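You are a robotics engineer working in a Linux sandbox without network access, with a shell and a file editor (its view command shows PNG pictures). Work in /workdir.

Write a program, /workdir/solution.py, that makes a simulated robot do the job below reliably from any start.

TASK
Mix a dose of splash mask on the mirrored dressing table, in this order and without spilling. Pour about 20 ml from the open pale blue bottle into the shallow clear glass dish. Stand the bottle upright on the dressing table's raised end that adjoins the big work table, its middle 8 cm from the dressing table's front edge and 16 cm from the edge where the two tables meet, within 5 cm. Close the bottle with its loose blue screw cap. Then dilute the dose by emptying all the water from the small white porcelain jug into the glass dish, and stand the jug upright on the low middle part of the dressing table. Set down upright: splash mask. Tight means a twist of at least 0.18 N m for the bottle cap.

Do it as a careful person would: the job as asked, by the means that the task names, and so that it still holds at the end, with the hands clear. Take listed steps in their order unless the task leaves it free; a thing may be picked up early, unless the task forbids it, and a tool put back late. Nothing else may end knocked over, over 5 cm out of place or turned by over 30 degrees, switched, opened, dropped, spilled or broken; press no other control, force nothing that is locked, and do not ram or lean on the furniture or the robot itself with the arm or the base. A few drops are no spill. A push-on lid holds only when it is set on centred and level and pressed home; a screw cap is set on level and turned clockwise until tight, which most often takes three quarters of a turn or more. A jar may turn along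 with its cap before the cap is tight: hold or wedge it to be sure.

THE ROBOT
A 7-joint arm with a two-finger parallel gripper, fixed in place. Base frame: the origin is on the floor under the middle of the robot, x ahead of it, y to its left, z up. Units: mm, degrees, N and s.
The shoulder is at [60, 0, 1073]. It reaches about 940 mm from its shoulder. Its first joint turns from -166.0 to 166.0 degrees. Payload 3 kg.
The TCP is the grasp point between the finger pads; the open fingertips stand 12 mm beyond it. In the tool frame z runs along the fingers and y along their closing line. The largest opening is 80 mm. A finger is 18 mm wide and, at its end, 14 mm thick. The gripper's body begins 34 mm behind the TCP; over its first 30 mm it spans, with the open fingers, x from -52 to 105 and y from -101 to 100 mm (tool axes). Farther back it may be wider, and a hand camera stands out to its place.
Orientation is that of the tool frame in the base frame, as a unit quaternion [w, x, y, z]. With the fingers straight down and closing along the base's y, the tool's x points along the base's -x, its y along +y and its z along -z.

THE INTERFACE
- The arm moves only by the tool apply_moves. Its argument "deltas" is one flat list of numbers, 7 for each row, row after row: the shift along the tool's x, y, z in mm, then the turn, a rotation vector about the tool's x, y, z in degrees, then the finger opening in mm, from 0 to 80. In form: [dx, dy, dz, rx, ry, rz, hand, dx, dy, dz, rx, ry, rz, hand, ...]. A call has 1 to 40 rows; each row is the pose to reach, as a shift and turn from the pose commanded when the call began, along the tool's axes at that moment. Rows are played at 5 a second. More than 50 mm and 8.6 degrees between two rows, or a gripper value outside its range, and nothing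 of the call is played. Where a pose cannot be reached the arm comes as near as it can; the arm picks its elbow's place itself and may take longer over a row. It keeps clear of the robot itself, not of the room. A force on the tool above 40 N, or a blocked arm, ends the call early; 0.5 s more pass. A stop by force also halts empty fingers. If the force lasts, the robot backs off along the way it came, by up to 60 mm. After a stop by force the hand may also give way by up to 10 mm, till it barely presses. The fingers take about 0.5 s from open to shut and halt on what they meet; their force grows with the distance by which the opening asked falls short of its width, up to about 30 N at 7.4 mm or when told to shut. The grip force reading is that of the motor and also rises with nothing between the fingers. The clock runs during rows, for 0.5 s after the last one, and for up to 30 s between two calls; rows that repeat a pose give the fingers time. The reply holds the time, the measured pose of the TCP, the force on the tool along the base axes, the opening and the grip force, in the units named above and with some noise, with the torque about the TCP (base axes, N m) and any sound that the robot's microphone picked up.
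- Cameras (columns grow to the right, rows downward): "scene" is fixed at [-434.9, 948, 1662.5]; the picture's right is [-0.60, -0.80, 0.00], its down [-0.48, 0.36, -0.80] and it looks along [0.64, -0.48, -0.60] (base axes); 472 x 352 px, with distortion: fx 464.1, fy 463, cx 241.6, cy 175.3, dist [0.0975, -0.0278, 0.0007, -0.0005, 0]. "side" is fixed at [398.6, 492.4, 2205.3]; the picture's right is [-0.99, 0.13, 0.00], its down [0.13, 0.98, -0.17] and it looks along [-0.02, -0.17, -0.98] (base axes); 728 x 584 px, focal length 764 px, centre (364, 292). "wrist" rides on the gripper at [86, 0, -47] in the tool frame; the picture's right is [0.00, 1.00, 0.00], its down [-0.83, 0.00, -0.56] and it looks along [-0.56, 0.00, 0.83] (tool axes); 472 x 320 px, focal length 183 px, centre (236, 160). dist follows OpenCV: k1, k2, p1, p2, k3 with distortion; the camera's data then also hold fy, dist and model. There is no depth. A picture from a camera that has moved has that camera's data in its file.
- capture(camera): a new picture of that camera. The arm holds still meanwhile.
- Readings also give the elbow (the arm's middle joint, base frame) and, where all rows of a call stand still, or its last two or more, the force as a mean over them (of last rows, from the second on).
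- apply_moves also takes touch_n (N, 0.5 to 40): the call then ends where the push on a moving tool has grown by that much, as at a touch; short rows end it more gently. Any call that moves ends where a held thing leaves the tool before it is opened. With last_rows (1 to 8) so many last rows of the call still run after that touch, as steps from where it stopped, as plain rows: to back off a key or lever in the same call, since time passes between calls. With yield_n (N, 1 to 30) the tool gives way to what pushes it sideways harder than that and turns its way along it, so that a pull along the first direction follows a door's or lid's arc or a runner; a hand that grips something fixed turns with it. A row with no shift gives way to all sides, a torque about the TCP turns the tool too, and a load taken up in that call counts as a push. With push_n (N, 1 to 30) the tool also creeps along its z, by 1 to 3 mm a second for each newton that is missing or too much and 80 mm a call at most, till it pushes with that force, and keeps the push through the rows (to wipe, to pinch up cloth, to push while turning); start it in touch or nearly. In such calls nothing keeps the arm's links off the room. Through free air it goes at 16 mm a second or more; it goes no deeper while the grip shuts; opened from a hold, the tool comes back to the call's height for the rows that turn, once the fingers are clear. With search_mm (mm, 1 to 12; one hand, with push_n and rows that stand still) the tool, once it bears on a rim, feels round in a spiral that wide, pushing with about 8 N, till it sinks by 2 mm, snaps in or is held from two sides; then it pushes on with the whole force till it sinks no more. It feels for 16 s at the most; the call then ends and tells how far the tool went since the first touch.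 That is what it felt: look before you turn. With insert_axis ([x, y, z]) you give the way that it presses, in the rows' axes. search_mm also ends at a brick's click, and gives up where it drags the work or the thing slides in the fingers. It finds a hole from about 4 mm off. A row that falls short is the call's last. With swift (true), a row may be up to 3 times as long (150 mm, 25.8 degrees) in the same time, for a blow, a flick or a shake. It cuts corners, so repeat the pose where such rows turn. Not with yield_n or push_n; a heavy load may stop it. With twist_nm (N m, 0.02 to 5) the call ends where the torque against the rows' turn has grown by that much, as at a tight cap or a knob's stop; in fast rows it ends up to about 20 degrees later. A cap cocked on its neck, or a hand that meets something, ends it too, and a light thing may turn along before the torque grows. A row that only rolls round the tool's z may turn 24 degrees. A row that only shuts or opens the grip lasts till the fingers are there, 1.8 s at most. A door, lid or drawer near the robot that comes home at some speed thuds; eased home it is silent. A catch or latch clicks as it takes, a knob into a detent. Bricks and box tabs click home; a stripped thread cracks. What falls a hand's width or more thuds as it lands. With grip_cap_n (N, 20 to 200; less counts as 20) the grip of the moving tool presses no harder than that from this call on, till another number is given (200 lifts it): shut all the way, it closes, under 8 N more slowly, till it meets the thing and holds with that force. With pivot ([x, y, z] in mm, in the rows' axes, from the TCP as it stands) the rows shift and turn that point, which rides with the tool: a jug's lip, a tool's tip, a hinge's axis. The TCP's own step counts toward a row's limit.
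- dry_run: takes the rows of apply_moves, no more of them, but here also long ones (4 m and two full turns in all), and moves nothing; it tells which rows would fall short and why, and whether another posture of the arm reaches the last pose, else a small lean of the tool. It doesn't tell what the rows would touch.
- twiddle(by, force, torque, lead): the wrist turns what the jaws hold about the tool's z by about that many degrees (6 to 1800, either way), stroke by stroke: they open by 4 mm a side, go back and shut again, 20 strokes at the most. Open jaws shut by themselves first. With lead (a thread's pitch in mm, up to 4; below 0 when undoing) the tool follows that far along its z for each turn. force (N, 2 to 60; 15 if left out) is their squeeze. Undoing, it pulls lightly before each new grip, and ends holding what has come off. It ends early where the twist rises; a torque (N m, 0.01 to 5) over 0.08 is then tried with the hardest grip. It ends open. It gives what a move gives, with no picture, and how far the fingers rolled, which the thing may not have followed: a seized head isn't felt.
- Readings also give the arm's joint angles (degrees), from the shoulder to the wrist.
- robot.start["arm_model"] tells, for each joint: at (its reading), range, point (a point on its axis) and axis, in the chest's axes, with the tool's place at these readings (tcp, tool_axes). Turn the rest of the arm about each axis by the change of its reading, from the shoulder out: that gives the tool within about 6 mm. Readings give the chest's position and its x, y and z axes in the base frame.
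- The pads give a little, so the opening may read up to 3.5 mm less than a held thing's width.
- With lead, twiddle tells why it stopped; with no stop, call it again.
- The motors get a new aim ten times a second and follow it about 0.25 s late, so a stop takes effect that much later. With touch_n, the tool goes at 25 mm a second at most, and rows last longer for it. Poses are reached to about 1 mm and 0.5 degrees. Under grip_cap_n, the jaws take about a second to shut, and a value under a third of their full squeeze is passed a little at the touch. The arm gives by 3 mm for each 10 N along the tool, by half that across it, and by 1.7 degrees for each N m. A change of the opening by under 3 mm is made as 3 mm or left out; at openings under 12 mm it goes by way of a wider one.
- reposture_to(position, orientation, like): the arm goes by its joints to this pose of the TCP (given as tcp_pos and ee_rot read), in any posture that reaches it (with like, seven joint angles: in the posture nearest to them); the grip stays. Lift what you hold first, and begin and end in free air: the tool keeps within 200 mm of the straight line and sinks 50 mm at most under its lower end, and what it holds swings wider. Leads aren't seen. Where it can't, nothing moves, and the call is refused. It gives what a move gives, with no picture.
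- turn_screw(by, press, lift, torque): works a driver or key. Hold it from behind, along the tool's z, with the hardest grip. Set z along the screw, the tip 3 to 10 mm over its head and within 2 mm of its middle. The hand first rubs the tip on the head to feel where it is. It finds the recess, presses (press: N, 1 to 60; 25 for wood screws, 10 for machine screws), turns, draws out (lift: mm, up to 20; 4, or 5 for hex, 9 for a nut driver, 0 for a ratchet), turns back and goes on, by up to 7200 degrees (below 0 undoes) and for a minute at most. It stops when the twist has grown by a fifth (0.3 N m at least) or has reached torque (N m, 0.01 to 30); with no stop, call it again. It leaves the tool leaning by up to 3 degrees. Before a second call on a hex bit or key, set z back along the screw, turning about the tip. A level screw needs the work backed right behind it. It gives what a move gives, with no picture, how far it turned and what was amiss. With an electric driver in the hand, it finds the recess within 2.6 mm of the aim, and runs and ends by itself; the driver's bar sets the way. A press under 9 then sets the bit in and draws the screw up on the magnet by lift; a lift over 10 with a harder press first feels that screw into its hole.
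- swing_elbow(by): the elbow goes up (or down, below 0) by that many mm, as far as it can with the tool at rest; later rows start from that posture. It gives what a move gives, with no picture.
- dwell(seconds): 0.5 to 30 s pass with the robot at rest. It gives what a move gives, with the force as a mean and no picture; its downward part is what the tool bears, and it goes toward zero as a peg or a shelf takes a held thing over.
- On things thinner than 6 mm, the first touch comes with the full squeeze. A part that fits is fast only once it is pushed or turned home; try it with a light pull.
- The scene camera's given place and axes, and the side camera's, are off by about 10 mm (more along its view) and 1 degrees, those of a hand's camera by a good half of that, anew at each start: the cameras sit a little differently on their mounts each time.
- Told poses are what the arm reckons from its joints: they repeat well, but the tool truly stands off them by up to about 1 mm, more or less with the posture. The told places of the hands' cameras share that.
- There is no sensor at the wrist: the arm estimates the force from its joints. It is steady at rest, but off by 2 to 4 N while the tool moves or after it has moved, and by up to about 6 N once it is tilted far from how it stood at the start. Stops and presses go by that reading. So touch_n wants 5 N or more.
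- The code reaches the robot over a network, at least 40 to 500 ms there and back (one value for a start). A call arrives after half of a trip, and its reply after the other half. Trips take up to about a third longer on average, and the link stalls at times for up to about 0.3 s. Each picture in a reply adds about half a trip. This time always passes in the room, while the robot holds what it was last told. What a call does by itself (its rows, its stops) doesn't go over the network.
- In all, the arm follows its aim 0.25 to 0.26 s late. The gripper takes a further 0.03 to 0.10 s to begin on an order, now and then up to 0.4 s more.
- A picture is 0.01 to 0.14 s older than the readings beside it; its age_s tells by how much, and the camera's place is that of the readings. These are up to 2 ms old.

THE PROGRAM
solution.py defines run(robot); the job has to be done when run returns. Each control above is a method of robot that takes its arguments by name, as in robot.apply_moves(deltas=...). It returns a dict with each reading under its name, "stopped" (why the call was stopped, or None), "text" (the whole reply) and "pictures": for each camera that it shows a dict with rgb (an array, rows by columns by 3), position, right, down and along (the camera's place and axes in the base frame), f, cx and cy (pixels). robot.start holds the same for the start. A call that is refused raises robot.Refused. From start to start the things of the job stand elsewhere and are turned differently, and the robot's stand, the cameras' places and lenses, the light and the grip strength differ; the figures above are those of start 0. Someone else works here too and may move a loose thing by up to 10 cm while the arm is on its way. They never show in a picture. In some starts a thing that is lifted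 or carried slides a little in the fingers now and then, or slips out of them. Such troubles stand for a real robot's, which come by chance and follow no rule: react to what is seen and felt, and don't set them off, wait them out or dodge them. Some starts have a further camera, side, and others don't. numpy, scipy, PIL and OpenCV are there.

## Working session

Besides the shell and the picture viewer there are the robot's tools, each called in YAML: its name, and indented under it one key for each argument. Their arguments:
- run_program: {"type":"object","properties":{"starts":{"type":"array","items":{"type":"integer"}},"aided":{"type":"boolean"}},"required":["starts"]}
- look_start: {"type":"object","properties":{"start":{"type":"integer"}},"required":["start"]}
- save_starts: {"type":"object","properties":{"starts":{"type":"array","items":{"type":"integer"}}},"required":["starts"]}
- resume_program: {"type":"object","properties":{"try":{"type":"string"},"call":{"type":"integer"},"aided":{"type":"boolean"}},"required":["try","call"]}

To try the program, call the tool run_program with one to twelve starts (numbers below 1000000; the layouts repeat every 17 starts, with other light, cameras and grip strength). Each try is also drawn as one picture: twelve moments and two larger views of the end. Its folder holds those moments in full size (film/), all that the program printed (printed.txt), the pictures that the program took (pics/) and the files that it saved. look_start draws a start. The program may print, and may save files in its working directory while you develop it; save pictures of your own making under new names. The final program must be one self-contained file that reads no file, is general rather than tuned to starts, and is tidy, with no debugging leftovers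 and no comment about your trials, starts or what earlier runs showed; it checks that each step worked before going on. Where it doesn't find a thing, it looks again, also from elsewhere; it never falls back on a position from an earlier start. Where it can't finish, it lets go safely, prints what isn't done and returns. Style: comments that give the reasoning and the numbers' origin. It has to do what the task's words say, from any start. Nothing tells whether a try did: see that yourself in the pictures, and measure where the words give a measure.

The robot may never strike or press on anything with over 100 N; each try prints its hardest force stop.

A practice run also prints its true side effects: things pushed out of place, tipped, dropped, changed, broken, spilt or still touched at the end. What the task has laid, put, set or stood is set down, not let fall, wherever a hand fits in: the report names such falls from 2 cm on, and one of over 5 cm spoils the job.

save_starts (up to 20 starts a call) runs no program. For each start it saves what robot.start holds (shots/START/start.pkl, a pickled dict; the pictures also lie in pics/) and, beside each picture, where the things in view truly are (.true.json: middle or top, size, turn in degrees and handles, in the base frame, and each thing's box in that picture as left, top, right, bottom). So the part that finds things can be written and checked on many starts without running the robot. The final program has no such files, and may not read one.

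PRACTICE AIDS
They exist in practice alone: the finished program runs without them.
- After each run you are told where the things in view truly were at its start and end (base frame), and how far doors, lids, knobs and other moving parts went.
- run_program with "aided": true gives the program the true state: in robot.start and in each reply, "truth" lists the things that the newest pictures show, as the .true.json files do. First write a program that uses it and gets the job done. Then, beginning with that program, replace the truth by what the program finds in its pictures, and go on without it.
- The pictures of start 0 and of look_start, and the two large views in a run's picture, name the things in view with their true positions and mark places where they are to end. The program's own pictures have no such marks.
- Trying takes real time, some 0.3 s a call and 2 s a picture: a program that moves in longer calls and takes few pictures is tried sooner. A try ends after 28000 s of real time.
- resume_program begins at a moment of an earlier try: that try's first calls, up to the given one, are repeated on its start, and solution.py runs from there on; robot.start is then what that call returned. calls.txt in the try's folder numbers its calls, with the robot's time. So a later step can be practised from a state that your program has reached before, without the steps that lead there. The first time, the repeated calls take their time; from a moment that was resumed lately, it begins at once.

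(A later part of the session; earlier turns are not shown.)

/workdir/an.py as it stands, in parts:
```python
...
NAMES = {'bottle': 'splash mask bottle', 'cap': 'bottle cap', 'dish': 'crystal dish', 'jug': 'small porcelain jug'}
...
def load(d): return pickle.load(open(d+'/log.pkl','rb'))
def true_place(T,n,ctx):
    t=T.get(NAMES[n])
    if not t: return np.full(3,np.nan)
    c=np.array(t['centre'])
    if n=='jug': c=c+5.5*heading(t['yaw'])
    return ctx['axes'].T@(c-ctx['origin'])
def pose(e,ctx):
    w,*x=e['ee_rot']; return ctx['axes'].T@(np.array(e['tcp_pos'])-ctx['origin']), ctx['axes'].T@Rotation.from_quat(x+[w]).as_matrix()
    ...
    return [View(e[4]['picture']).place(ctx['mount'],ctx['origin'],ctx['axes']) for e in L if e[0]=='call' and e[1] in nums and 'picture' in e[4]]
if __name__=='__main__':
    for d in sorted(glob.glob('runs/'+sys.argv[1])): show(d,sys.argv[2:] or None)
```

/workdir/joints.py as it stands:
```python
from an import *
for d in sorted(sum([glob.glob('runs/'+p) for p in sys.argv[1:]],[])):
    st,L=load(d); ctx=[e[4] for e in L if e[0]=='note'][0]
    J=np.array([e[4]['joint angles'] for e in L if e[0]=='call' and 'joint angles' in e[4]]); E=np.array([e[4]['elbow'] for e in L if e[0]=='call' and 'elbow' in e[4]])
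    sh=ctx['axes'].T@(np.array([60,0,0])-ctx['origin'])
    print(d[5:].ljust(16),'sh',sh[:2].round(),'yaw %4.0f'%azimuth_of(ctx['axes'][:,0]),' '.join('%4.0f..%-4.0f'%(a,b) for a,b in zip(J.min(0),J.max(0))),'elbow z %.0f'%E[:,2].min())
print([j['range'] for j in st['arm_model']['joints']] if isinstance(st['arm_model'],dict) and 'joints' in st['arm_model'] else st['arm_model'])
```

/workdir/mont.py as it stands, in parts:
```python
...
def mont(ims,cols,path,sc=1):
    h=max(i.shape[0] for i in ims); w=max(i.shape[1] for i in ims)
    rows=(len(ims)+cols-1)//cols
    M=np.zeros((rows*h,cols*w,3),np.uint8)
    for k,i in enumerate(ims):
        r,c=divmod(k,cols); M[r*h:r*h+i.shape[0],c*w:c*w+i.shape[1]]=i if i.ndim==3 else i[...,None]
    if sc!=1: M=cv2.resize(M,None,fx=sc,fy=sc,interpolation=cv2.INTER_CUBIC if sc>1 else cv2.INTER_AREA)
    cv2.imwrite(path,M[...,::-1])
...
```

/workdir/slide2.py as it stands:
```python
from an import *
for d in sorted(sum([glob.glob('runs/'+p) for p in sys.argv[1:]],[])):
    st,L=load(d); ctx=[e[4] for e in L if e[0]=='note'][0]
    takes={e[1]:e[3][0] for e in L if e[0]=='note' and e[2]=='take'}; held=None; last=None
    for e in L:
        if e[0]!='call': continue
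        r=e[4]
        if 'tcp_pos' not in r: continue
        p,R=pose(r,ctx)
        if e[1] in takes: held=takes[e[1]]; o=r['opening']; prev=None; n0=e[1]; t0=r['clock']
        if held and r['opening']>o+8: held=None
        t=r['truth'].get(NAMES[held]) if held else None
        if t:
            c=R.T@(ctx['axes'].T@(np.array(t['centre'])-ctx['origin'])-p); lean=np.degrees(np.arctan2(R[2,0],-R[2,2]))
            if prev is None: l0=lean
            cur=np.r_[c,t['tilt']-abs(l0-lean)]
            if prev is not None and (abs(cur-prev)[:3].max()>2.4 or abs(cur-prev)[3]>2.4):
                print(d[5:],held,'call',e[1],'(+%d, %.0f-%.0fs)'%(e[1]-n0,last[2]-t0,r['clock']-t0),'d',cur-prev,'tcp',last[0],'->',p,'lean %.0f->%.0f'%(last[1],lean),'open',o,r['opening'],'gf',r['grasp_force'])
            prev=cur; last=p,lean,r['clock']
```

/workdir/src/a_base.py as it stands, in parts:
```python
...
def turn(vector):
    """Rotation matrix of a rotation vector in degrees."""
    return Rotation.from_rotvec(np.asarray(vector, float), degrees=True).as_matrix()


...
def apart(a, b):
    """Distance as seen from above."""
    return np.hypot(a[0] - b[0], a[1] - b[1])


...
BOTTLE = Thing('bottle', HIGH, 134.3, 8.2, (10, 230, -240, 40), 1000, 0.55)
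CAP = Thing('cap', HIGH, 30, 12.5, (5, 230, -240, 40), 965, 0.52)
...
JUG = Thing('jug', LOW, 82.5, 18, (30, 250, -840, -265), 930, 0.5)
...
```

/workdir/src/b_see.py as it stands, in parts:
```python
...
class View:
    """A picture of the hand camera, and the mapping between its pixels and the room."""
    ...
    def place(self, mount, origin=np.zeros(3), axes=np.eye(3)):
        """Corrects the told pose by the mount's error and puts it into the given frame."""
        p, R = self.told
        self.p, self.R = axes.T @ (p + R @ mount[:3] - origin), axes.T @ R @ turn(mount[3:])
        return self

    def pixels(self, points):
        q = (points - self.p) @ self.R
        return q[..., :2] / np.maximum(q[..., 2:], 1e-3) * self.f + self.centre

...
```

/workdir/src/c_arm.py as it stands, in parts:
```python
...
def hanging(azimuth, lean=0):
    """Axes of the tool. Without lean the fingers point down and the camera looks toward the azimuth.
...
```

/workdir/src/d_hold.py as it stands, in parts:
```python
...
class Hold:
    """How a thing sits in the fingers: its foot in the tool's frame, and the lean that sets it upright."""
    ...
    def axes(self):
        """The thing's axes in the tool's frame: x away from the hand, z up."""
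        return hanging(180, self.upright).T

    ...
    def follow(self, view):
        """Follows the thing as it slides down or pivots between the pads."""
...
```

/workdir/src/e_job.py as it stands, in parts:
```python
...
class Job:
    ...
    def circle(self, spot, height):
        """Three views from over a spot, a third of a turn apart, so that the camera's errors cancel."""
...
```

run_program:
  starts: [14,15,16,1]
  aided: true

```text
start 14: the program ran to its end; ended at 470 s after 302 calls; force stops 0; side effects: none; picture: runs/032_start14/film.png
truly, at the start (base frame, mm): splash mask bottle middle [651.0, 202.0, 867.0], turned 12.0 degrees; crystal dish middle [537.0, 96.0, 770.0], turned -79.0 degrees; dressing table book end top [550.0, 300.0, 800.0], turned 180.0 degrees; small porcelain jug middle [524.0, -241.0, 795.0], turned -6.0 degrees; dressing table top top [660.0, -130.0, 754.0], turned 180.0 degrees; bamboo stirrer middle [491.0, 510.0, 803.0], turned 3.0 degrees
truly, at the end (base frame, mm): splash mask bottle middle [545.0, 264.0, 867.0], turned 166.0 degrees; crystal dish middle [537.0, 96.0, 770.0], turned -79.0 degrees; dressing table book end top [550.0, 300.0, 800.0], turned 180.0 degrees; small porcelain jug middle [543.0, -232.0, 795.0], turned -80.0 degrees; dressing table top top [660.0, -130.0, 754.0], turned 180.0 degrees; bottle cap middle [545.0, 264.0, 932.0], turned -79.0 degrees; jar lid middle [666.0, 268.0, 829.0], turned -90.0 degrees; small glass jar middle [666.0, 268.0, 816.0], turned -90.0 degrees; book cover middle [788.0, 289.0, 886.0], turned to -0.0 degrees (shut 0.0, open 175.0); black hardback book middle [786.0, 289.0, 878.0], turned 180.0 degrees; jar lid middle [615.0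, 490.0, 839.0], turned -90.0 degrees; green hardback book middle [786.0, 303.0, 852.0], turned -180.0 degrees; clay mask jar middle [615.0, 490.0, 821.0], turned -90.0 degrees; beige paperback book middle [787.0, 304.0, 825.0], turned 179.0 degrees; gold bead bracelet middle [759.0, 123.0, 839.0], turned -140.0 degrees; white paperback book middle [782.0, 306.0, 809.0], turned -179.0 degrees
truly, parts that move: dressing table top right drawer slides from 0 (shut) to 273 (open) mm: 0 at the start, 0 to 0 on the way, 0 at the end; dressing table wide drawer slides from 0 (shut) to 257 (open) mm: 0 at the start, 0 to 0 on the way, 0 at the end; floss case lid turns from 0 (shut) to 115 (open) degrees: -0 at the start, -0 to -0 on the way, -0 at the end; book cover turns from 0 (shut) to 175 (open) degrees: -0 at the start, -0 to -0 on the way, -0 at the end; dressing table top left drawer slides from 0 (shut) to 273 (open) mm: 0 at the start, 0 to 0 on the way, 0 at the end; jewelry box top drawer slides from 0 (shut) to 95 (open) mm: 0 at the start, 0 to 0 on the way, 0 at the end
poured 28 ml
done

start 15: the program ran to its end; ended at 456 s after 336 calls; force stops 2, the hardest at 40 N; side effects: none; picture: runs/032_start15/film.png
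truly, at the start (base frame, mm): splash mask bottle middle [322.0, 577.0, 867.0], turned -105.0 degrees; crystal dish middle [379.0, 407.0, 770.0], turned 141.0 degrees; dressing table book end top [212.0, 566.0, 800.0], turned -135.0 degrees; small porcelain jug middle [605.0, 167.0, 795.0], turned -135.0 degrees; dressing table top top [594.0, 339.0, 754.0], turned -135.0 degrees; flower stopper middle [583.0, 465.0, 851.0], turned -83.0 degrees; gold beaded ring middle [515.0, 532.0, 837.0], turned -135.0 degrees; purple stone middle [548.0, 572.0, 888.0], turned -111.0 degrees; jar lid middle [451.0, 466.0, 774.0], turned -45.0 degrees; used backing paper middle [490.0, 351.0, 763.0], its own corners [[416.0, 335.0, 764.0], [425.0, 347.0, 764.0], [519.0, 306.0, 765.0], [509.0, 294.0, 761.0]], 58% lying open; torn mask sachet middle [470.0, 336.0, 758.0], its own corners [[565.0, 340.0, 757.0], [480.0, 431.0, 757.0], [377.0, 334.0, 760.0], [461.0, 242.0, 759.0]], 100% lying open; floss case lid middle [524.0, 477.0, 783.0], turned to -0.0 degrees (shut 0.0, open 115.0); gold bead bracelet middle [485.0, 588.0, 839.0], turned -95.0 degrees; black jar middle [451.0, 466.0, 766.0], turned -45.0 degrees; silver beaded ring middle [515.0, 532.0, 801.0], turned -135.0 degrees; jewelry box top drawer middle [519.0, 590.0, 837.0], slid to 0.0 (shut 0.0, open 95.0)
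truly, at the end (base frame, mm): splash mask bottle middle [237.0, 535.0, 867.0], turned 40.0 degrees; crystal dish middle [379.0, 407.0, 770.0], turned 141.0 degrees; dressing table book end top [212.0, 566.0, 800.0], turned -135.0 degrees; small porcelain jug middle [581.0, 185.0, 795.0], turned -35.0 degrees; dressing table top top [594.0, 339.0, 754.0], turned -135.0 degrees; bottle cap middle [237.0, 535.0, 932.0], turned -38.0 degrees; jar lid middle [316.0, 625.0, 829.0], turned -45.0 degrees; small glass jar middle [316.0, 625.0, 816.0], turned -45.0 degrees; book cover middle [388.0, 726.0, 886.0], turned to -0.0 degrees (shut 0.0, open 175.0); black hardback book middle [387.0, 725.0, 878.0], turned -135.0 degrees; green hardback book middle [377.0, 735.0, 852.0], turned -135.0 degrees; jar lid middle [124.0, 746.0, 839.0], turned -45.0 degrees; gold bead bracelet middle [485.0, 588.0, 839.0], turned -95.0 degrees; beige paperback book middle [376.0, 736.0, 825.0], turned -136.0 degrees; clay mask jar middle [124.0, 746.0, 821.0], turned -45.0 degrees; white paperback book middle [371.0, 734.0, 809.0], turned -134.0 degrees
truly, parts that move: floss case lid turns from 0 (shut) to 115 (open) degrees: -0 at the start, -0 to -0 on the way, -0 at the end; jewelry box top drawer slides from 0 (shut) to 95 (open) mm: 0 at the start, 0 to 0 on the way, 0 at the end; dressing table top right drawer slides from 0 (shut) to 273 (open) mm: 0 at the start, 0 to 0 on the way, 0 at the end; dressing table wide drawer slides from 0 (shut) to 257 (open) mm: 0 at the start, 0 to 0 on the way, 0 at the end; book cover turns from 0 (shut) to 175 (open) degrees: -0 at the start, -0 to -0 on the way, -0 at the end; dressing table top left drawer slides from 0 (shut) to 273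 (open) mm: 0 at the start, 0 to 0 on the way, 0 at the end
poured 21 ml
done

start 16: the program ran to its end; ended at 596 s after 358 calls; force stops 0; side effects: splash bottle is still touched; something was spilt; picture: runs/032_start16/film.png
truly, at the start (base frame, mm): splash mask bottle middle [281.0, 706.0, 867.0], turned 153.0 degrees; crystal dish middle [358.0, 468.0, 770.0], turned 107.0 degrees; dressing table book end top [247.0, 601.0, 800.0], turned -135.0 degrees; small porcelain jug middle [640.0, 202.0, 795.0], turned -135.0 degrees; dressing table top top [629.0, 375.0, 754.0], turned -135.0 degrees; bottle cap middle [205.0, 629.0, 815.0], turned -135.0 degrees; bamboo stirrer middle [57.0, 707.0, 803.0], turned 48.0 degrees; mask brush middle [10.0, 739.0, 804.0], turned 41.0 degrees
truly, at the end (base frame, mm): splash mask bottle middle [274.0, 573.0, 868.0], turned 137.0 degrees; crystal dish middle [358.0, 468.0, 770.0], turned 107.0 degrees; dressing table book end top [247.0, 601.0, 800.0], turned -135.0 degrees; small porcelain jug middle [640.0, 202.0, 795.0], turned -135.0 degrees; dressing table top top [629.0, 375.0, 754.0], turned -135.0 degrees; bottle cap middle [205.0, 629.0, 815.0], turned -135.0 degrees; jar lid middle [352.0, 660.0, 829.0], turned -45.0 degrees; small glass jar middle [352.0, 660.0, 816.0], turned -45.0 degrees; dressing table top left drawer middle [290.0, 640.0, 689.0], slid to 0.0 (shut 0.0, open 273.0); jar lid middle [159.0, 781.0, 839.0], turned -45.0 degrees; black hardback book middle [422.0, 761.0, 878.0], turned -135.0 degrees; book cover middle [423.0, 762.0, 886.0], turned to -0.0 degrees (shut 0.0, open 175.0); green hardback book middle [412.0, 770.0, 852.0], turned -135.0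 degrees; clay mask jar middle [159.0, 781.0, 821.0], turned -45.0 degrees; white paperback book middle [406.0, 769.0, 809.0], turned -134.0 degrees; beige paperback book middle [412.0, 771.0, 825.0], turned -136.0 degrees
truly, parts that move: dressing table top right drawer slides from 0 (shut) to 273 (open) mm: 0 at the start, 0 to 0 on the way, 0 at the end; floss case lid turns from 0 (shut) to 115 (open) degrees: -0 at the start, -0 to -0 on the way, -0 at the end; book cover turns from 0 (shut) to 175 (open) degrees: -0 at the start, -0 to -0 on the way, -0 at the end; dressing table top left drawer slides from 0 (shut) to 273 (open) mm: 0 at the start, 0 to 0 on the way, 0 at the end; jewelry box top drawer slides from 0 (shut) to 95 (open) mm: 0 at the start, 0 to 0 on the way, 0 at the end
trouble with pouring the dose: the bottle has slid too far in the fingers
trouble with freeing the hand: nothing bears the bottle
trouble with freeing the hand: nothing bears the bottle
trouble with pouring the dose: the bottle is not to be found
trouble with freeing the hand: nothing bears the bottle
trouble with freeing the hand: nothing bears the bottle
trouble with pouring the dose: the bottle is not to be found
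trouble with freeing the hand: nothing bears the bottle
trouble with freeing the hand: nothing bears the bottle
not done: pouring the dose, standing the bottle at its place, putting the cap on, screwing it down, making it tight, emptying the jug, standing the jug, the last check

start 1: the program ran to its end; ended at 537 s after 310 calls; force stops 0; side effects: none; picture: runs/032_start1/film.png
truly, at the start (base frame, mm): splash mask bottle middle [379.0, 663.0, 867.0], turned -135.0 degrees; crystal dish middle [367.0, 544.0, 770.0], turned -62.0 degrees; dressing table book end top [247.0, 672.0, 800.0], turned -135.0 degrees; small porcelain jug middle [650.0, 233.0, 795.0], turned -114.0 degrees; dressing table top top [629.0, 446.0, 754.0], turned -135.0 degrees
truly, at the end (base frame, mm): splash mask bottle middle [271.0, 642.0, 867.0], turned 16.0 degrees; crystal dish middle [367.0, 544.0, 770.0], turned -62.0 degrees; dressing table book end top [247.0, 672.0, 800.0], turned -135.0 degrees; small porcelain jug middle [617.0, 294.0, 795.0], turned -37.0 degrees; dressing table top top [629.0, 446.0, 754.0], turned -135.0 degrees; bottle cap middle [271.0, 642.0, 932.0], turned -32.0 degrees; jar lid middle [352.0, 731.0, 829.0], turned -45.0 degrees; small glass jar middle [352.0, 731.0, 816.0], turned -45.0 degrees; book cover middle [423.0, 832.0, 886.0], turned to -0.0 degrees (shut 0.0, open 175.0); black hardback book middle [422.0, 832.0, 878.0], turned -135.0 degrees; green hardback book middle [412.0, 841.0, 852.0], turned -135.0 degrees; jar lid middle [159.0, 852.0, 839.0], turned -45.0 degrees; gold bead bracelet middle [520.0, 694.0, 839.0], turned -95.0 degrees; beige paperback book middle [412.0, 842.0, 825.0],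 turned -135.0 degrees; clay mask jar middle [159.0, 852.0, 821.0], turned -45.0 degrees; white paperback book middle [406.0, 840.0, 809.0], turned -134.0 degrees
truly, parts that move: dressing table top right drawer slides from 0 (shut) to 273 (open) mm: 0 at the start, 0 to 0 on the way, 0 at the end; floss case lid turns from 0 (shut) to 115 (open) degrees: -0 at the start, -0 to -0 on the way, -0 at the end; book cover turns from 0 (shut) to 175 (open) degrees: -0 at the start, -0 to -0 on the way, -0 at the end; dressing table top left drawer slides from 0 (shut) to 273 (open) mm: 0 at the start, 0 to 0 on the way, 0 at the end; jewelry box top drawer slides from 0 (shut) to 95 (open) mm: 0 at the start, 0 to 0 on the way, 0 at the end; dressing table wide drawer slides from 0 (shut) to 257 (open) mm: 0 at the start, 0 to 0 on the way, 0 at the end
poured 19 ml
done
```

```bash
cd /workdir; python joints.py '032*' | head -4; python slide2.py '032*' | grep -v ' cap ' | cut -c1-170 | head -20; python an.py '032_start14' pool hold 2>/dev/null| cut -c1-130 | sed -n 5,24p; python an.py '032_start16' pool hold trouble touched stop take 2>/dev/null | cut -c1-130 | head -34; python an.py '032_start1' pool;  python an.py '032_start15' pool
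```

```text
032_start1       sh [-524. -463.] yaw   45  -44..82    -43..73    -38..64     71..132  -109..19     36..88   -176..106  elbow z 1131
032_start14      sh [-406. -422.] yaw    0  -82..95    -55..77    -46..70    106..148  -112..27     23..97   -187..111  elbow z 1116
032_start15      sh [-422. -413.] yaw   45  -47..87    -42..51    -61..52    104..144  -107..28     22..87   -188..105  elbow z 1231
032_start16      sh [-474. -415.] yaw   45  -44..100   -39..64    -42..44     27..137  -102..26     43..120  -167..77   elbow z 1141
032_start14 bottle call 75 (+30, 46-50s) d [-0.4  0.8  0.4 -3.2] tcp [  32.8 -289.7  839.4] -> [  32.8 -289.6  833.4] lean -4->-9 open 41.4 41.2 gf 31.5
032_start14 jug call 275 (+28, 42-47s) d [-0.2 -0.3 -1.4  4.2] tcp [  73.5 -343.2  858.5] -> [  65.3 -295.3  847.2] lean -66->6 open 27.4 26.9 gf 33.2
032_start14 jug call 279 (+32, 51-54s) d [  0.   -0.2   0.1 -13.1] tcp [  83.3 -400.3  873.8] -> [ 109.  -547.7  867.2] lean 47->87 open 27.4 26.9 gf 33.2
032_start15 jug call 248 (+2, 0-2s) d [-0.  -0.4 10.5  0.7] tcp [  75.8 -680.4  830. ] -> [  75.5 -680.4  840.5] lean -0->-0 open 36.3 36.3 gf 37.0
032_start15 jug call 309 (+30, 40-44s) d [ 0.2 -0.4  0.2  2.9] tcp [  84.8 -320.7  833.7] -> [ 103.8 -424.8  874.9] lean 0->38 open 27.3 27.1 gf 36.0
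032_start15 jug call 311 (+32, 44-47s) d [ 0.4  0.3 -0.1 -6.2] tcp [ 103.8 -424.8  874.9] -> [ 129.9 -570.7  869.3] lean 38->82 open 27.3 27.1 gf 35.6
032_start16 bottle call 352 (+289, 457-460s) d [0.4 0.2 0.  2.7] tcp [  80.1 -159.7  999.2] -> [  80.5 -159.7  932.6] lean 29->76 open 41.5 41.5 gf 32.1
54 94s hold bottle true-belief [-0.4 -0.2 -0.7] tilt 60 belief 59.7 open 41.4 [0. 0.] [0.79 0.79] 0.81
56 96s hold bottle true-belief [-0.2 -0.4 -0.8] tilt 70 belief 70.0 open 41.4 [0. 0.] [0.79 0.79] 0.81
58 102s hold bottle true-belief [-0.7  0.  -0.9] tilt 80 belief 79.7 open 41.4 [0. 0.] [0.78 0.79] 0.81
62 108s hold bottle true-belief [-0.4 -0.5 -0.3] tilt 76 belief 76.0 open 41.4 [0. 0.] [0.78 0.78] 0.81
62 108s pool 76.00 37.81 0.20 36.72
64 112s hold bottle true-belief [-0.2 -0.1 -0.9] tilt 81 belief 81.1 open 41.4 [0. 0.] [0.78 0.79] 0.81
68 118s hold bottle true-belief [-0.4 -0.3 -1.3] tilt 77 belief 77.5 open 41.4 [0. 0.] [0.78 0.79] 0.81
68 118s pool 77.50 24.56 0.30 3.65
70 122s hold bottle true-belief [-0.2  0.1 -0.2] tilt 83 belief 82.7 open 41.4 [0. 0.] [0.75 0.76] 0.81
74 128s hold bottle true-belief [ 0.  -0.6 -0.5] tilt 79 belief 78.9 open 41.4 [0. 0.] [0.75 0.76] 0.81
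74 128s pool 79.00 29.05 0.62 10.17
76 132s hold bottle true-belief [-1.6  0.2 -0.6] tilt 81 belief 80.6 open 41.2 [-1.  -3.5] [0.33 0.78] 0.81
79 136s hold bottle true-belief [-1.7  0.  -0.5] tilt 81 belief 80.6 open 41.2 [-1.  -3.5] [0.79 0.79] 0.81
79 136s pool 80.50 29.02 0.64 10.11
81 140s hold bottle true-belief [-1.2 -0.4 -0.9] tilt 86 belief 85.8 open 41.2 [-1.  -3.5] [0.69 0.69] 0.81
85 146s hold bottle true-belief [-1.7  0.   0. ] tilt 82 belief 81.8 open 41.2 [-1.  -3.5] [0.73 0.73] 0.81
85 146s pool 82.00 35.76 0.62 28.18
87 152s hold bottle true-belief [-1.8  0.1 -0.5] tilt 1 belief 0.3 open 41.2 [-1.  -3.5] [0.78 0.78] 0.81
90 157s hold bottle true-belief [-1.7 -0.5 -0.8] tilt 1 belief 0.2 open 41.2 [-1.  -3.5] [0.77 0.78] 0.81
119 203s hold cap true-belief [ 0.4  0.  -0.1] tilt 0 belief 0.2 open 24.6 [0. 0.] 0 0.68
== runs/032_start16
63 118s take bottle 41.50
66 121s hold bottle true-belief [15.9  0.6 -2.3] tilt 0 belief 0.6 open 41.5 [16.   0.5] [0.78 0.88] 0.78
66 121s trouble the bottle has slid too far in the fingers
68 123s hold bottle true-belief [16.   0.6 -2.3] tilt 0 belief 0.6 open 41.5 [16.   0.5] [0.88 0.88] 0.78
72 132s hold bottle true-belief [15.7 -0.4 -2.6] tilt 1 belief 0.3 open 41.5 [16.   0.5] [0.88 0.88] 0.78
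205 332s trouble the bottle is not to be found
206 STOP None ['out of reach, approached as far as the arm can: row 15 (row 15: the arm is stretched; short by 2.0 mm and 5.0 degr
208 342s hold bottle true-belief [16.4 -0.1 -1.9] tilt 50 belief 51.1 open 41.5 [16.   0.5] [0.86 0.87] 0.78
213 355s hold bottle true-belief [16.2  0.2 -2. ] tilt 1 belief 0.1 open 41.5 [16.   0.5] [0.88 0.88] 0.78
348 565s trouble the bottle is not to be found
349 STOP None ['out of reach, approached as far as the arm can: row 18 (row 18: the arm is stretched; short by 1.0 mm and 5.0 degr
351 575s hold bottle true-belief [16.  -0.1 -1.5] tilt 44 belief 46.1 open 41.5 [16.   0.5] [0.87 0.87] 0.78
356 588s hold bottle true-belief [16.5  0.3 -0.8] tilt 2 belief 0.1 open 41.5 [16.   0.5] [0.86 0.87] 0.78
== runs/032_start1
62 120s pool 76.00 33.95 0.26 22.08
68 131s pool 77.50 35.59 0.25 27.45
74 142s pool 79.00 36.21 0.35 30.04
80 152s pool 80.50 27.05 0.68 6.59
86 163s pool 82.00 29.95 0.64 11.77
92 174s pool 83.50 32.67 0.65 18.52
282 484s pool 78.00 40.47 0.79 47.79
== runs/032_start15
64 101s pool 76.00 32.87 0.26 19.08
70 110s pool 77.50 33.56 0.31 21.00
76 119s pool 79.00 26.62 0.73 6.06
82 128s pool 80.50 29.66 0.66 11.27
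88 136s pool 82.00 32.55 0.73 18.19
94 144s pool 82.10 33.51 0.74 20.87
308 412s pool 78.00 41.19 0.64 50.00
```

```bash
cd /workdir && python an.py '032_start16' coarse close fine last 2>/dev/null | cut -c1-130 | head -14; cat > h4.py <<'E'
"""Replays the in-hand tracker on logged pictures."""
from an import *
from mont import mont
from types import SimpleNamespace as NS
TH={'bottle':BOTTLE,'jug':JUG,'cap':CAP}
def replay(d):
    st,L=load(d); calls={e[1]:e[4] for e in L if e[0]=='call'}; hold=None; fine={}
    def reply(n):
        while 'tcp_pos' not in calls[n]: n-=1
        return calls[n]
    for e in L:
        if e[0]!='note': continue
        ctx=e[4]; V=lambda n: View(calls[n]['picture']).place(ctx['mount'],ctx['origin'],ctx['axes'])
        if e[2]=='take':
            p,R=pose(reply(e[1]),ctx); lean=np.degrees(np.arctan2(R[2,0],-R[2,2])); name=e[3][0]; hold=None
            if lean>45 and 'picture' in calls.get(e[1]+1,{}):
                v0=V(e[1]+1); c=true_place(ctx['T'],name,ctx)
                hold=Hold(TH[name],NS(lean=lean,reply=reply(e[1]),p=p,R=R,look=lambda:v0,measured=lambda:(p,R)),fine.get(name,c) if apart(fine.get(name,c),c)<4 else c)
                yield e[1]+1,hold,v0,None
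        if e[2]=='fine': fine[e[3][0]]=e[3][1]
        if e[2]=='hold' and hold and e[3][0]['upright']>45:
            p,R=pose(reply(e[1]),ctx); t=ctx['T'][NAMES[hold.thing.name]]; v=V(e[1]); hold.follow(v)
            c=R.T@(ctx['axes'].T@(np.array(t['centre'])-ctx['origin'])-p)-hold.foot-hold.axes@[-5.5*(hold.thing is JUG),0,hold.thing.height/2]
            yield e[1],hold,v,np.r_[c,t['tilt']-np.degrees(np.arccos(min(1,(R@hold.axes)[2,2])))]
if __name__=='__main__':
    ims=[]
    for d in sorted(sum([glob.glob('runs/'+p) for p in sys.argv[1:]],[])):
        prev=None
        for n,h,v,err in replay(d):
            if err is None: prev=(0,0,True); continue
            cur=(*h.moved,h.firm)
            if cur!=prev or (abs(err).max()>2.6 and n%6<2): print(d[5:],n,h.thing.name,'moved',h.moved,'firm' if h.firm else 'LOOSE','err',err,'%.2f %.2f clear %.2f'%(*h.scores,h.clear))
            prev=cur
E
python - <<'E'
from h4 import *
ims=[]
for d in ('runs/032_start16','runs/031_start3','runs/032_start14'):
  for k,(n,h,v,err) in enumerate(replay(d)):
    if k>1: break
    im=cv2.resize(v.rgb[140:300,156:316],None,fx=2.6,fy=2.6,interpolation=cv2.INTER_CUBIC); w=copy(v); w.p,w.R=h.camera
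    if k==1:
        foot,up=h.taken; ring=(h.rim-h.moved[0]*hanging(180,up)[2])@turn([0,-h.moved[1],0]).T+h.shift
    else: ring=h.rim+h.shift
    for u in w.pixels(ring)[::2]: cv2.circle(im,(int((u[0]+.5-156)*2.6),int((u[1]+.5-140)*2.6)),1,(255,0,0),-1)
    ims.append(im)
mont(ims[::2]+ims[1::2],3,'v/a.png')
E
```

```text
== runs/032_start16
24 50s coarse bottle [ 42. -71.] err [-139.5    1.7] score 0.43
24 50s coarse cap [ 74. -71.] err [0.7 2.3] score 0.78
24 50s coarse dish [  68. -292.] err [0.6 3.3] score 0.07
24 50s coarse jug [  75. -682.] err [2.3 0.8] score 0.56
31 63s close dish [  67. -295.] err [-0.4  0.3] score 0.17
31 63s fine dish [  67. -295.] err [-0.4  0.3] score 0.17
38 75s close bottle [ 105. -153.] err [-76.5 -80.3] score 0.35
47 90s close bottle [182. -72.] err [0.5 0.7] score 0.69
56 104s close bottle [181. -72.] err [-0.5  0.7] score 0.83
56 104s fine bottle [181.2 -72.3] err [-0.2  0.4] score 0.83
58 110s last bottle [183.2 -72.3] err [1.8 0.4] score 0.88
60 113s last bottle [183.2 -72.3] err [1.8 0.4] score 0.80
81 146s close dish [  67. -295.] err [-0.4  0.3] score 0.16
```

View /workdir/v/a.png

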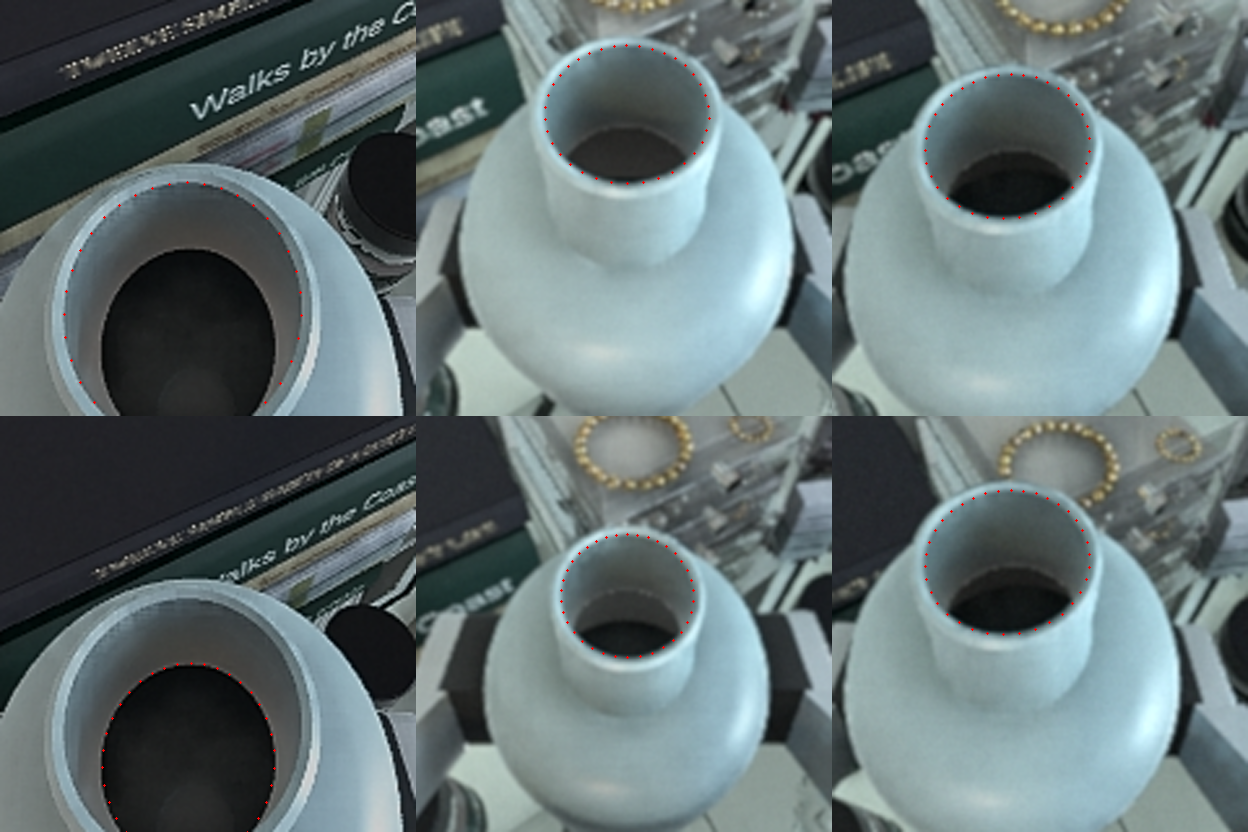

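```bash
cd /workdir && ls && wc -l src/*.py && cat mk.sh && cat src/a_base.py
```

```text
__pycache__
above.py
an.py
anom.py
build.sh
cal.py
calls.py
data.py
e1.py
e10.py
e11.py
e2.py
e3.py
e4.py
e5.py
e6.py
e7.py
e8.py
e9.py
f1.py
f2.py
f3.py
h1.py
h2.py
h3.py
h4.py
holdpics.py
joints.py
kin.py
lay.py
lib0.py
lib1.py
mk.sh
mont.py
mounts.pkl
moved.py
old
ortho.py
ov.py
p1.py
p2.py
p3.py
p4.py
p5.py
p6.py
p7.py
p8.py
p9.py
pics
poolpics.py
prep.py
q1.py
q2.py
q3.py
q4.py
q5.py
q6.py
q7.py
q8.py
runs
shots
slide.py
slide2.py
solution.py
src
src_v1
src_v2
start0
t1.py
t2.py
tab.py
v
   90 src/a_base.py
  273 src/b_see.py
  174 src/c_arm.py
   87 src/d_hold.py
  436 src/e_job.py
   36 src/x_comp.py
   45 src/x_dose.py
    9 src/x_dry.py
   14 src/x_step.py
   27 src/x_tip.py
   43 src/z_dev.py
 1234 total
#!/bin/bash
cd /workdir/src; cat a_base.py b_see.py c_arm.py d_hold.py e_job.py "$@" | grep -vE '^from [a-z]_[a-z]+ import' > ../solution.py; cd ..; python -m pyflakes solution.py 2>/dev/null || python -m py_compile solution.py
"""Mixes a dose of splash mask on the mirrored dressing table.

Everything is found with the hand camera and planned in the table's frame: the origin is on the
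floor under the corner where the front edge meets the work table, x runs toward the wall and y
toward the work table. Azimuths count anticlockwise from x. Units are mm, degrees and N.
"""
from copy import copy
from dataclasses import dataclass, replace

import cv2
import numpy as np
from scipy.ndimage import gaussian_filter1d
from scipy.optimize import least_squares, minimize
from scipy.spatial.transform import Rotation

# The dressing table, as measured: two raised ends, level with the work table, and a low middle.
HIGH, LOW = 800.0, 754.0
NEAR_STEP, FAR_STEP = -245.0, -851.0
UP = np.array([0.0, 0.0, 1.0])


class Trouble(Exception):
    """A step did not work out."""


def turn(vector):
    """Rotation matrix of a rotation vector in degrees."""
    return Rotation.from_rotvec(np.asarray(vector, float), degrees=True).as_matrix()


def heading(azimuth):
    """Level unit vector, or vectors, at an azimuth."""
    a = np.radians(azimuth)
    return np.stack([np.cos(a), np.sin(a), np.zeros_like(a)], -1)


def azimuth_of(vector):
    return np.degrees(np.arctan2(vector[1], vector[0]))


def at(place, z):
    return np.array([place[0], place[1], z], float)


def apart(a, b):
    """Distance as seen from above."""
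    return np.hypot(a[0] - b[0], a[1] - b[1])


def plane(xs, ys, z):
    x, y = np.meshgrid(xs, ys, indexing='ij')
    return np.dstack([x, y, np.full(x.shape, z)])


def climb(score, start, step):
    """The nearest maximum of a function, and its height."""
    start = np.asarray(start, float)
    simplex = start + np.eye(len(start) + 1, len(start)) * step
    result = minimize(lambda x: -score(x), start, method='Nelder-Mead',
                      options=dict(initial_simplex=simplex, xatol=0.03, fatol=1e-3))
    return result.x, -result.fun


ROUND = heading(np.arange(0, 360, 5.0))


@dataclass(frozen=True)
class Thing:
    name: str
    ground: float   # height of the top that it stands on
    height: float   # of its round upper edge above that
    radius: float   # of that edge
    region: tuple   # x from, x to, y from, y to: the part of that top which is free to stand on
    hover: float    # height of the TCP for a close look: the fingers clear whatever stands near
    sure: float     # a match this good is the thing: midway between its score and the clutter's

    @property
    def top(self):
        return self.ground + self.height


BOTTLE = Thing('bottle', HIGH, 134.3, 8.2, (10, 230, -240, 40), 1000, 0.55)
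CAP = Thing('cap', HIGH, 30, 12.5, (5, 230, -240, 40), 965, 0.52)
DISH = Thing('dish', LOW, 30.5, 42.5, (35, 240, -830, -275), 935, 0.08)
JUG = Thing('jug', LOW, 82.5, 18, (30, 250, -840, -265), 930, 0.5)
# Once there is a pool in the dish, that is the easier thing to see.
POOL = replace(DISH, height=12, radius=33, sure=0.4)
CLOSED = replace(BOTTLE, height=147, radius=CAP.radius, sure=0.45)
```

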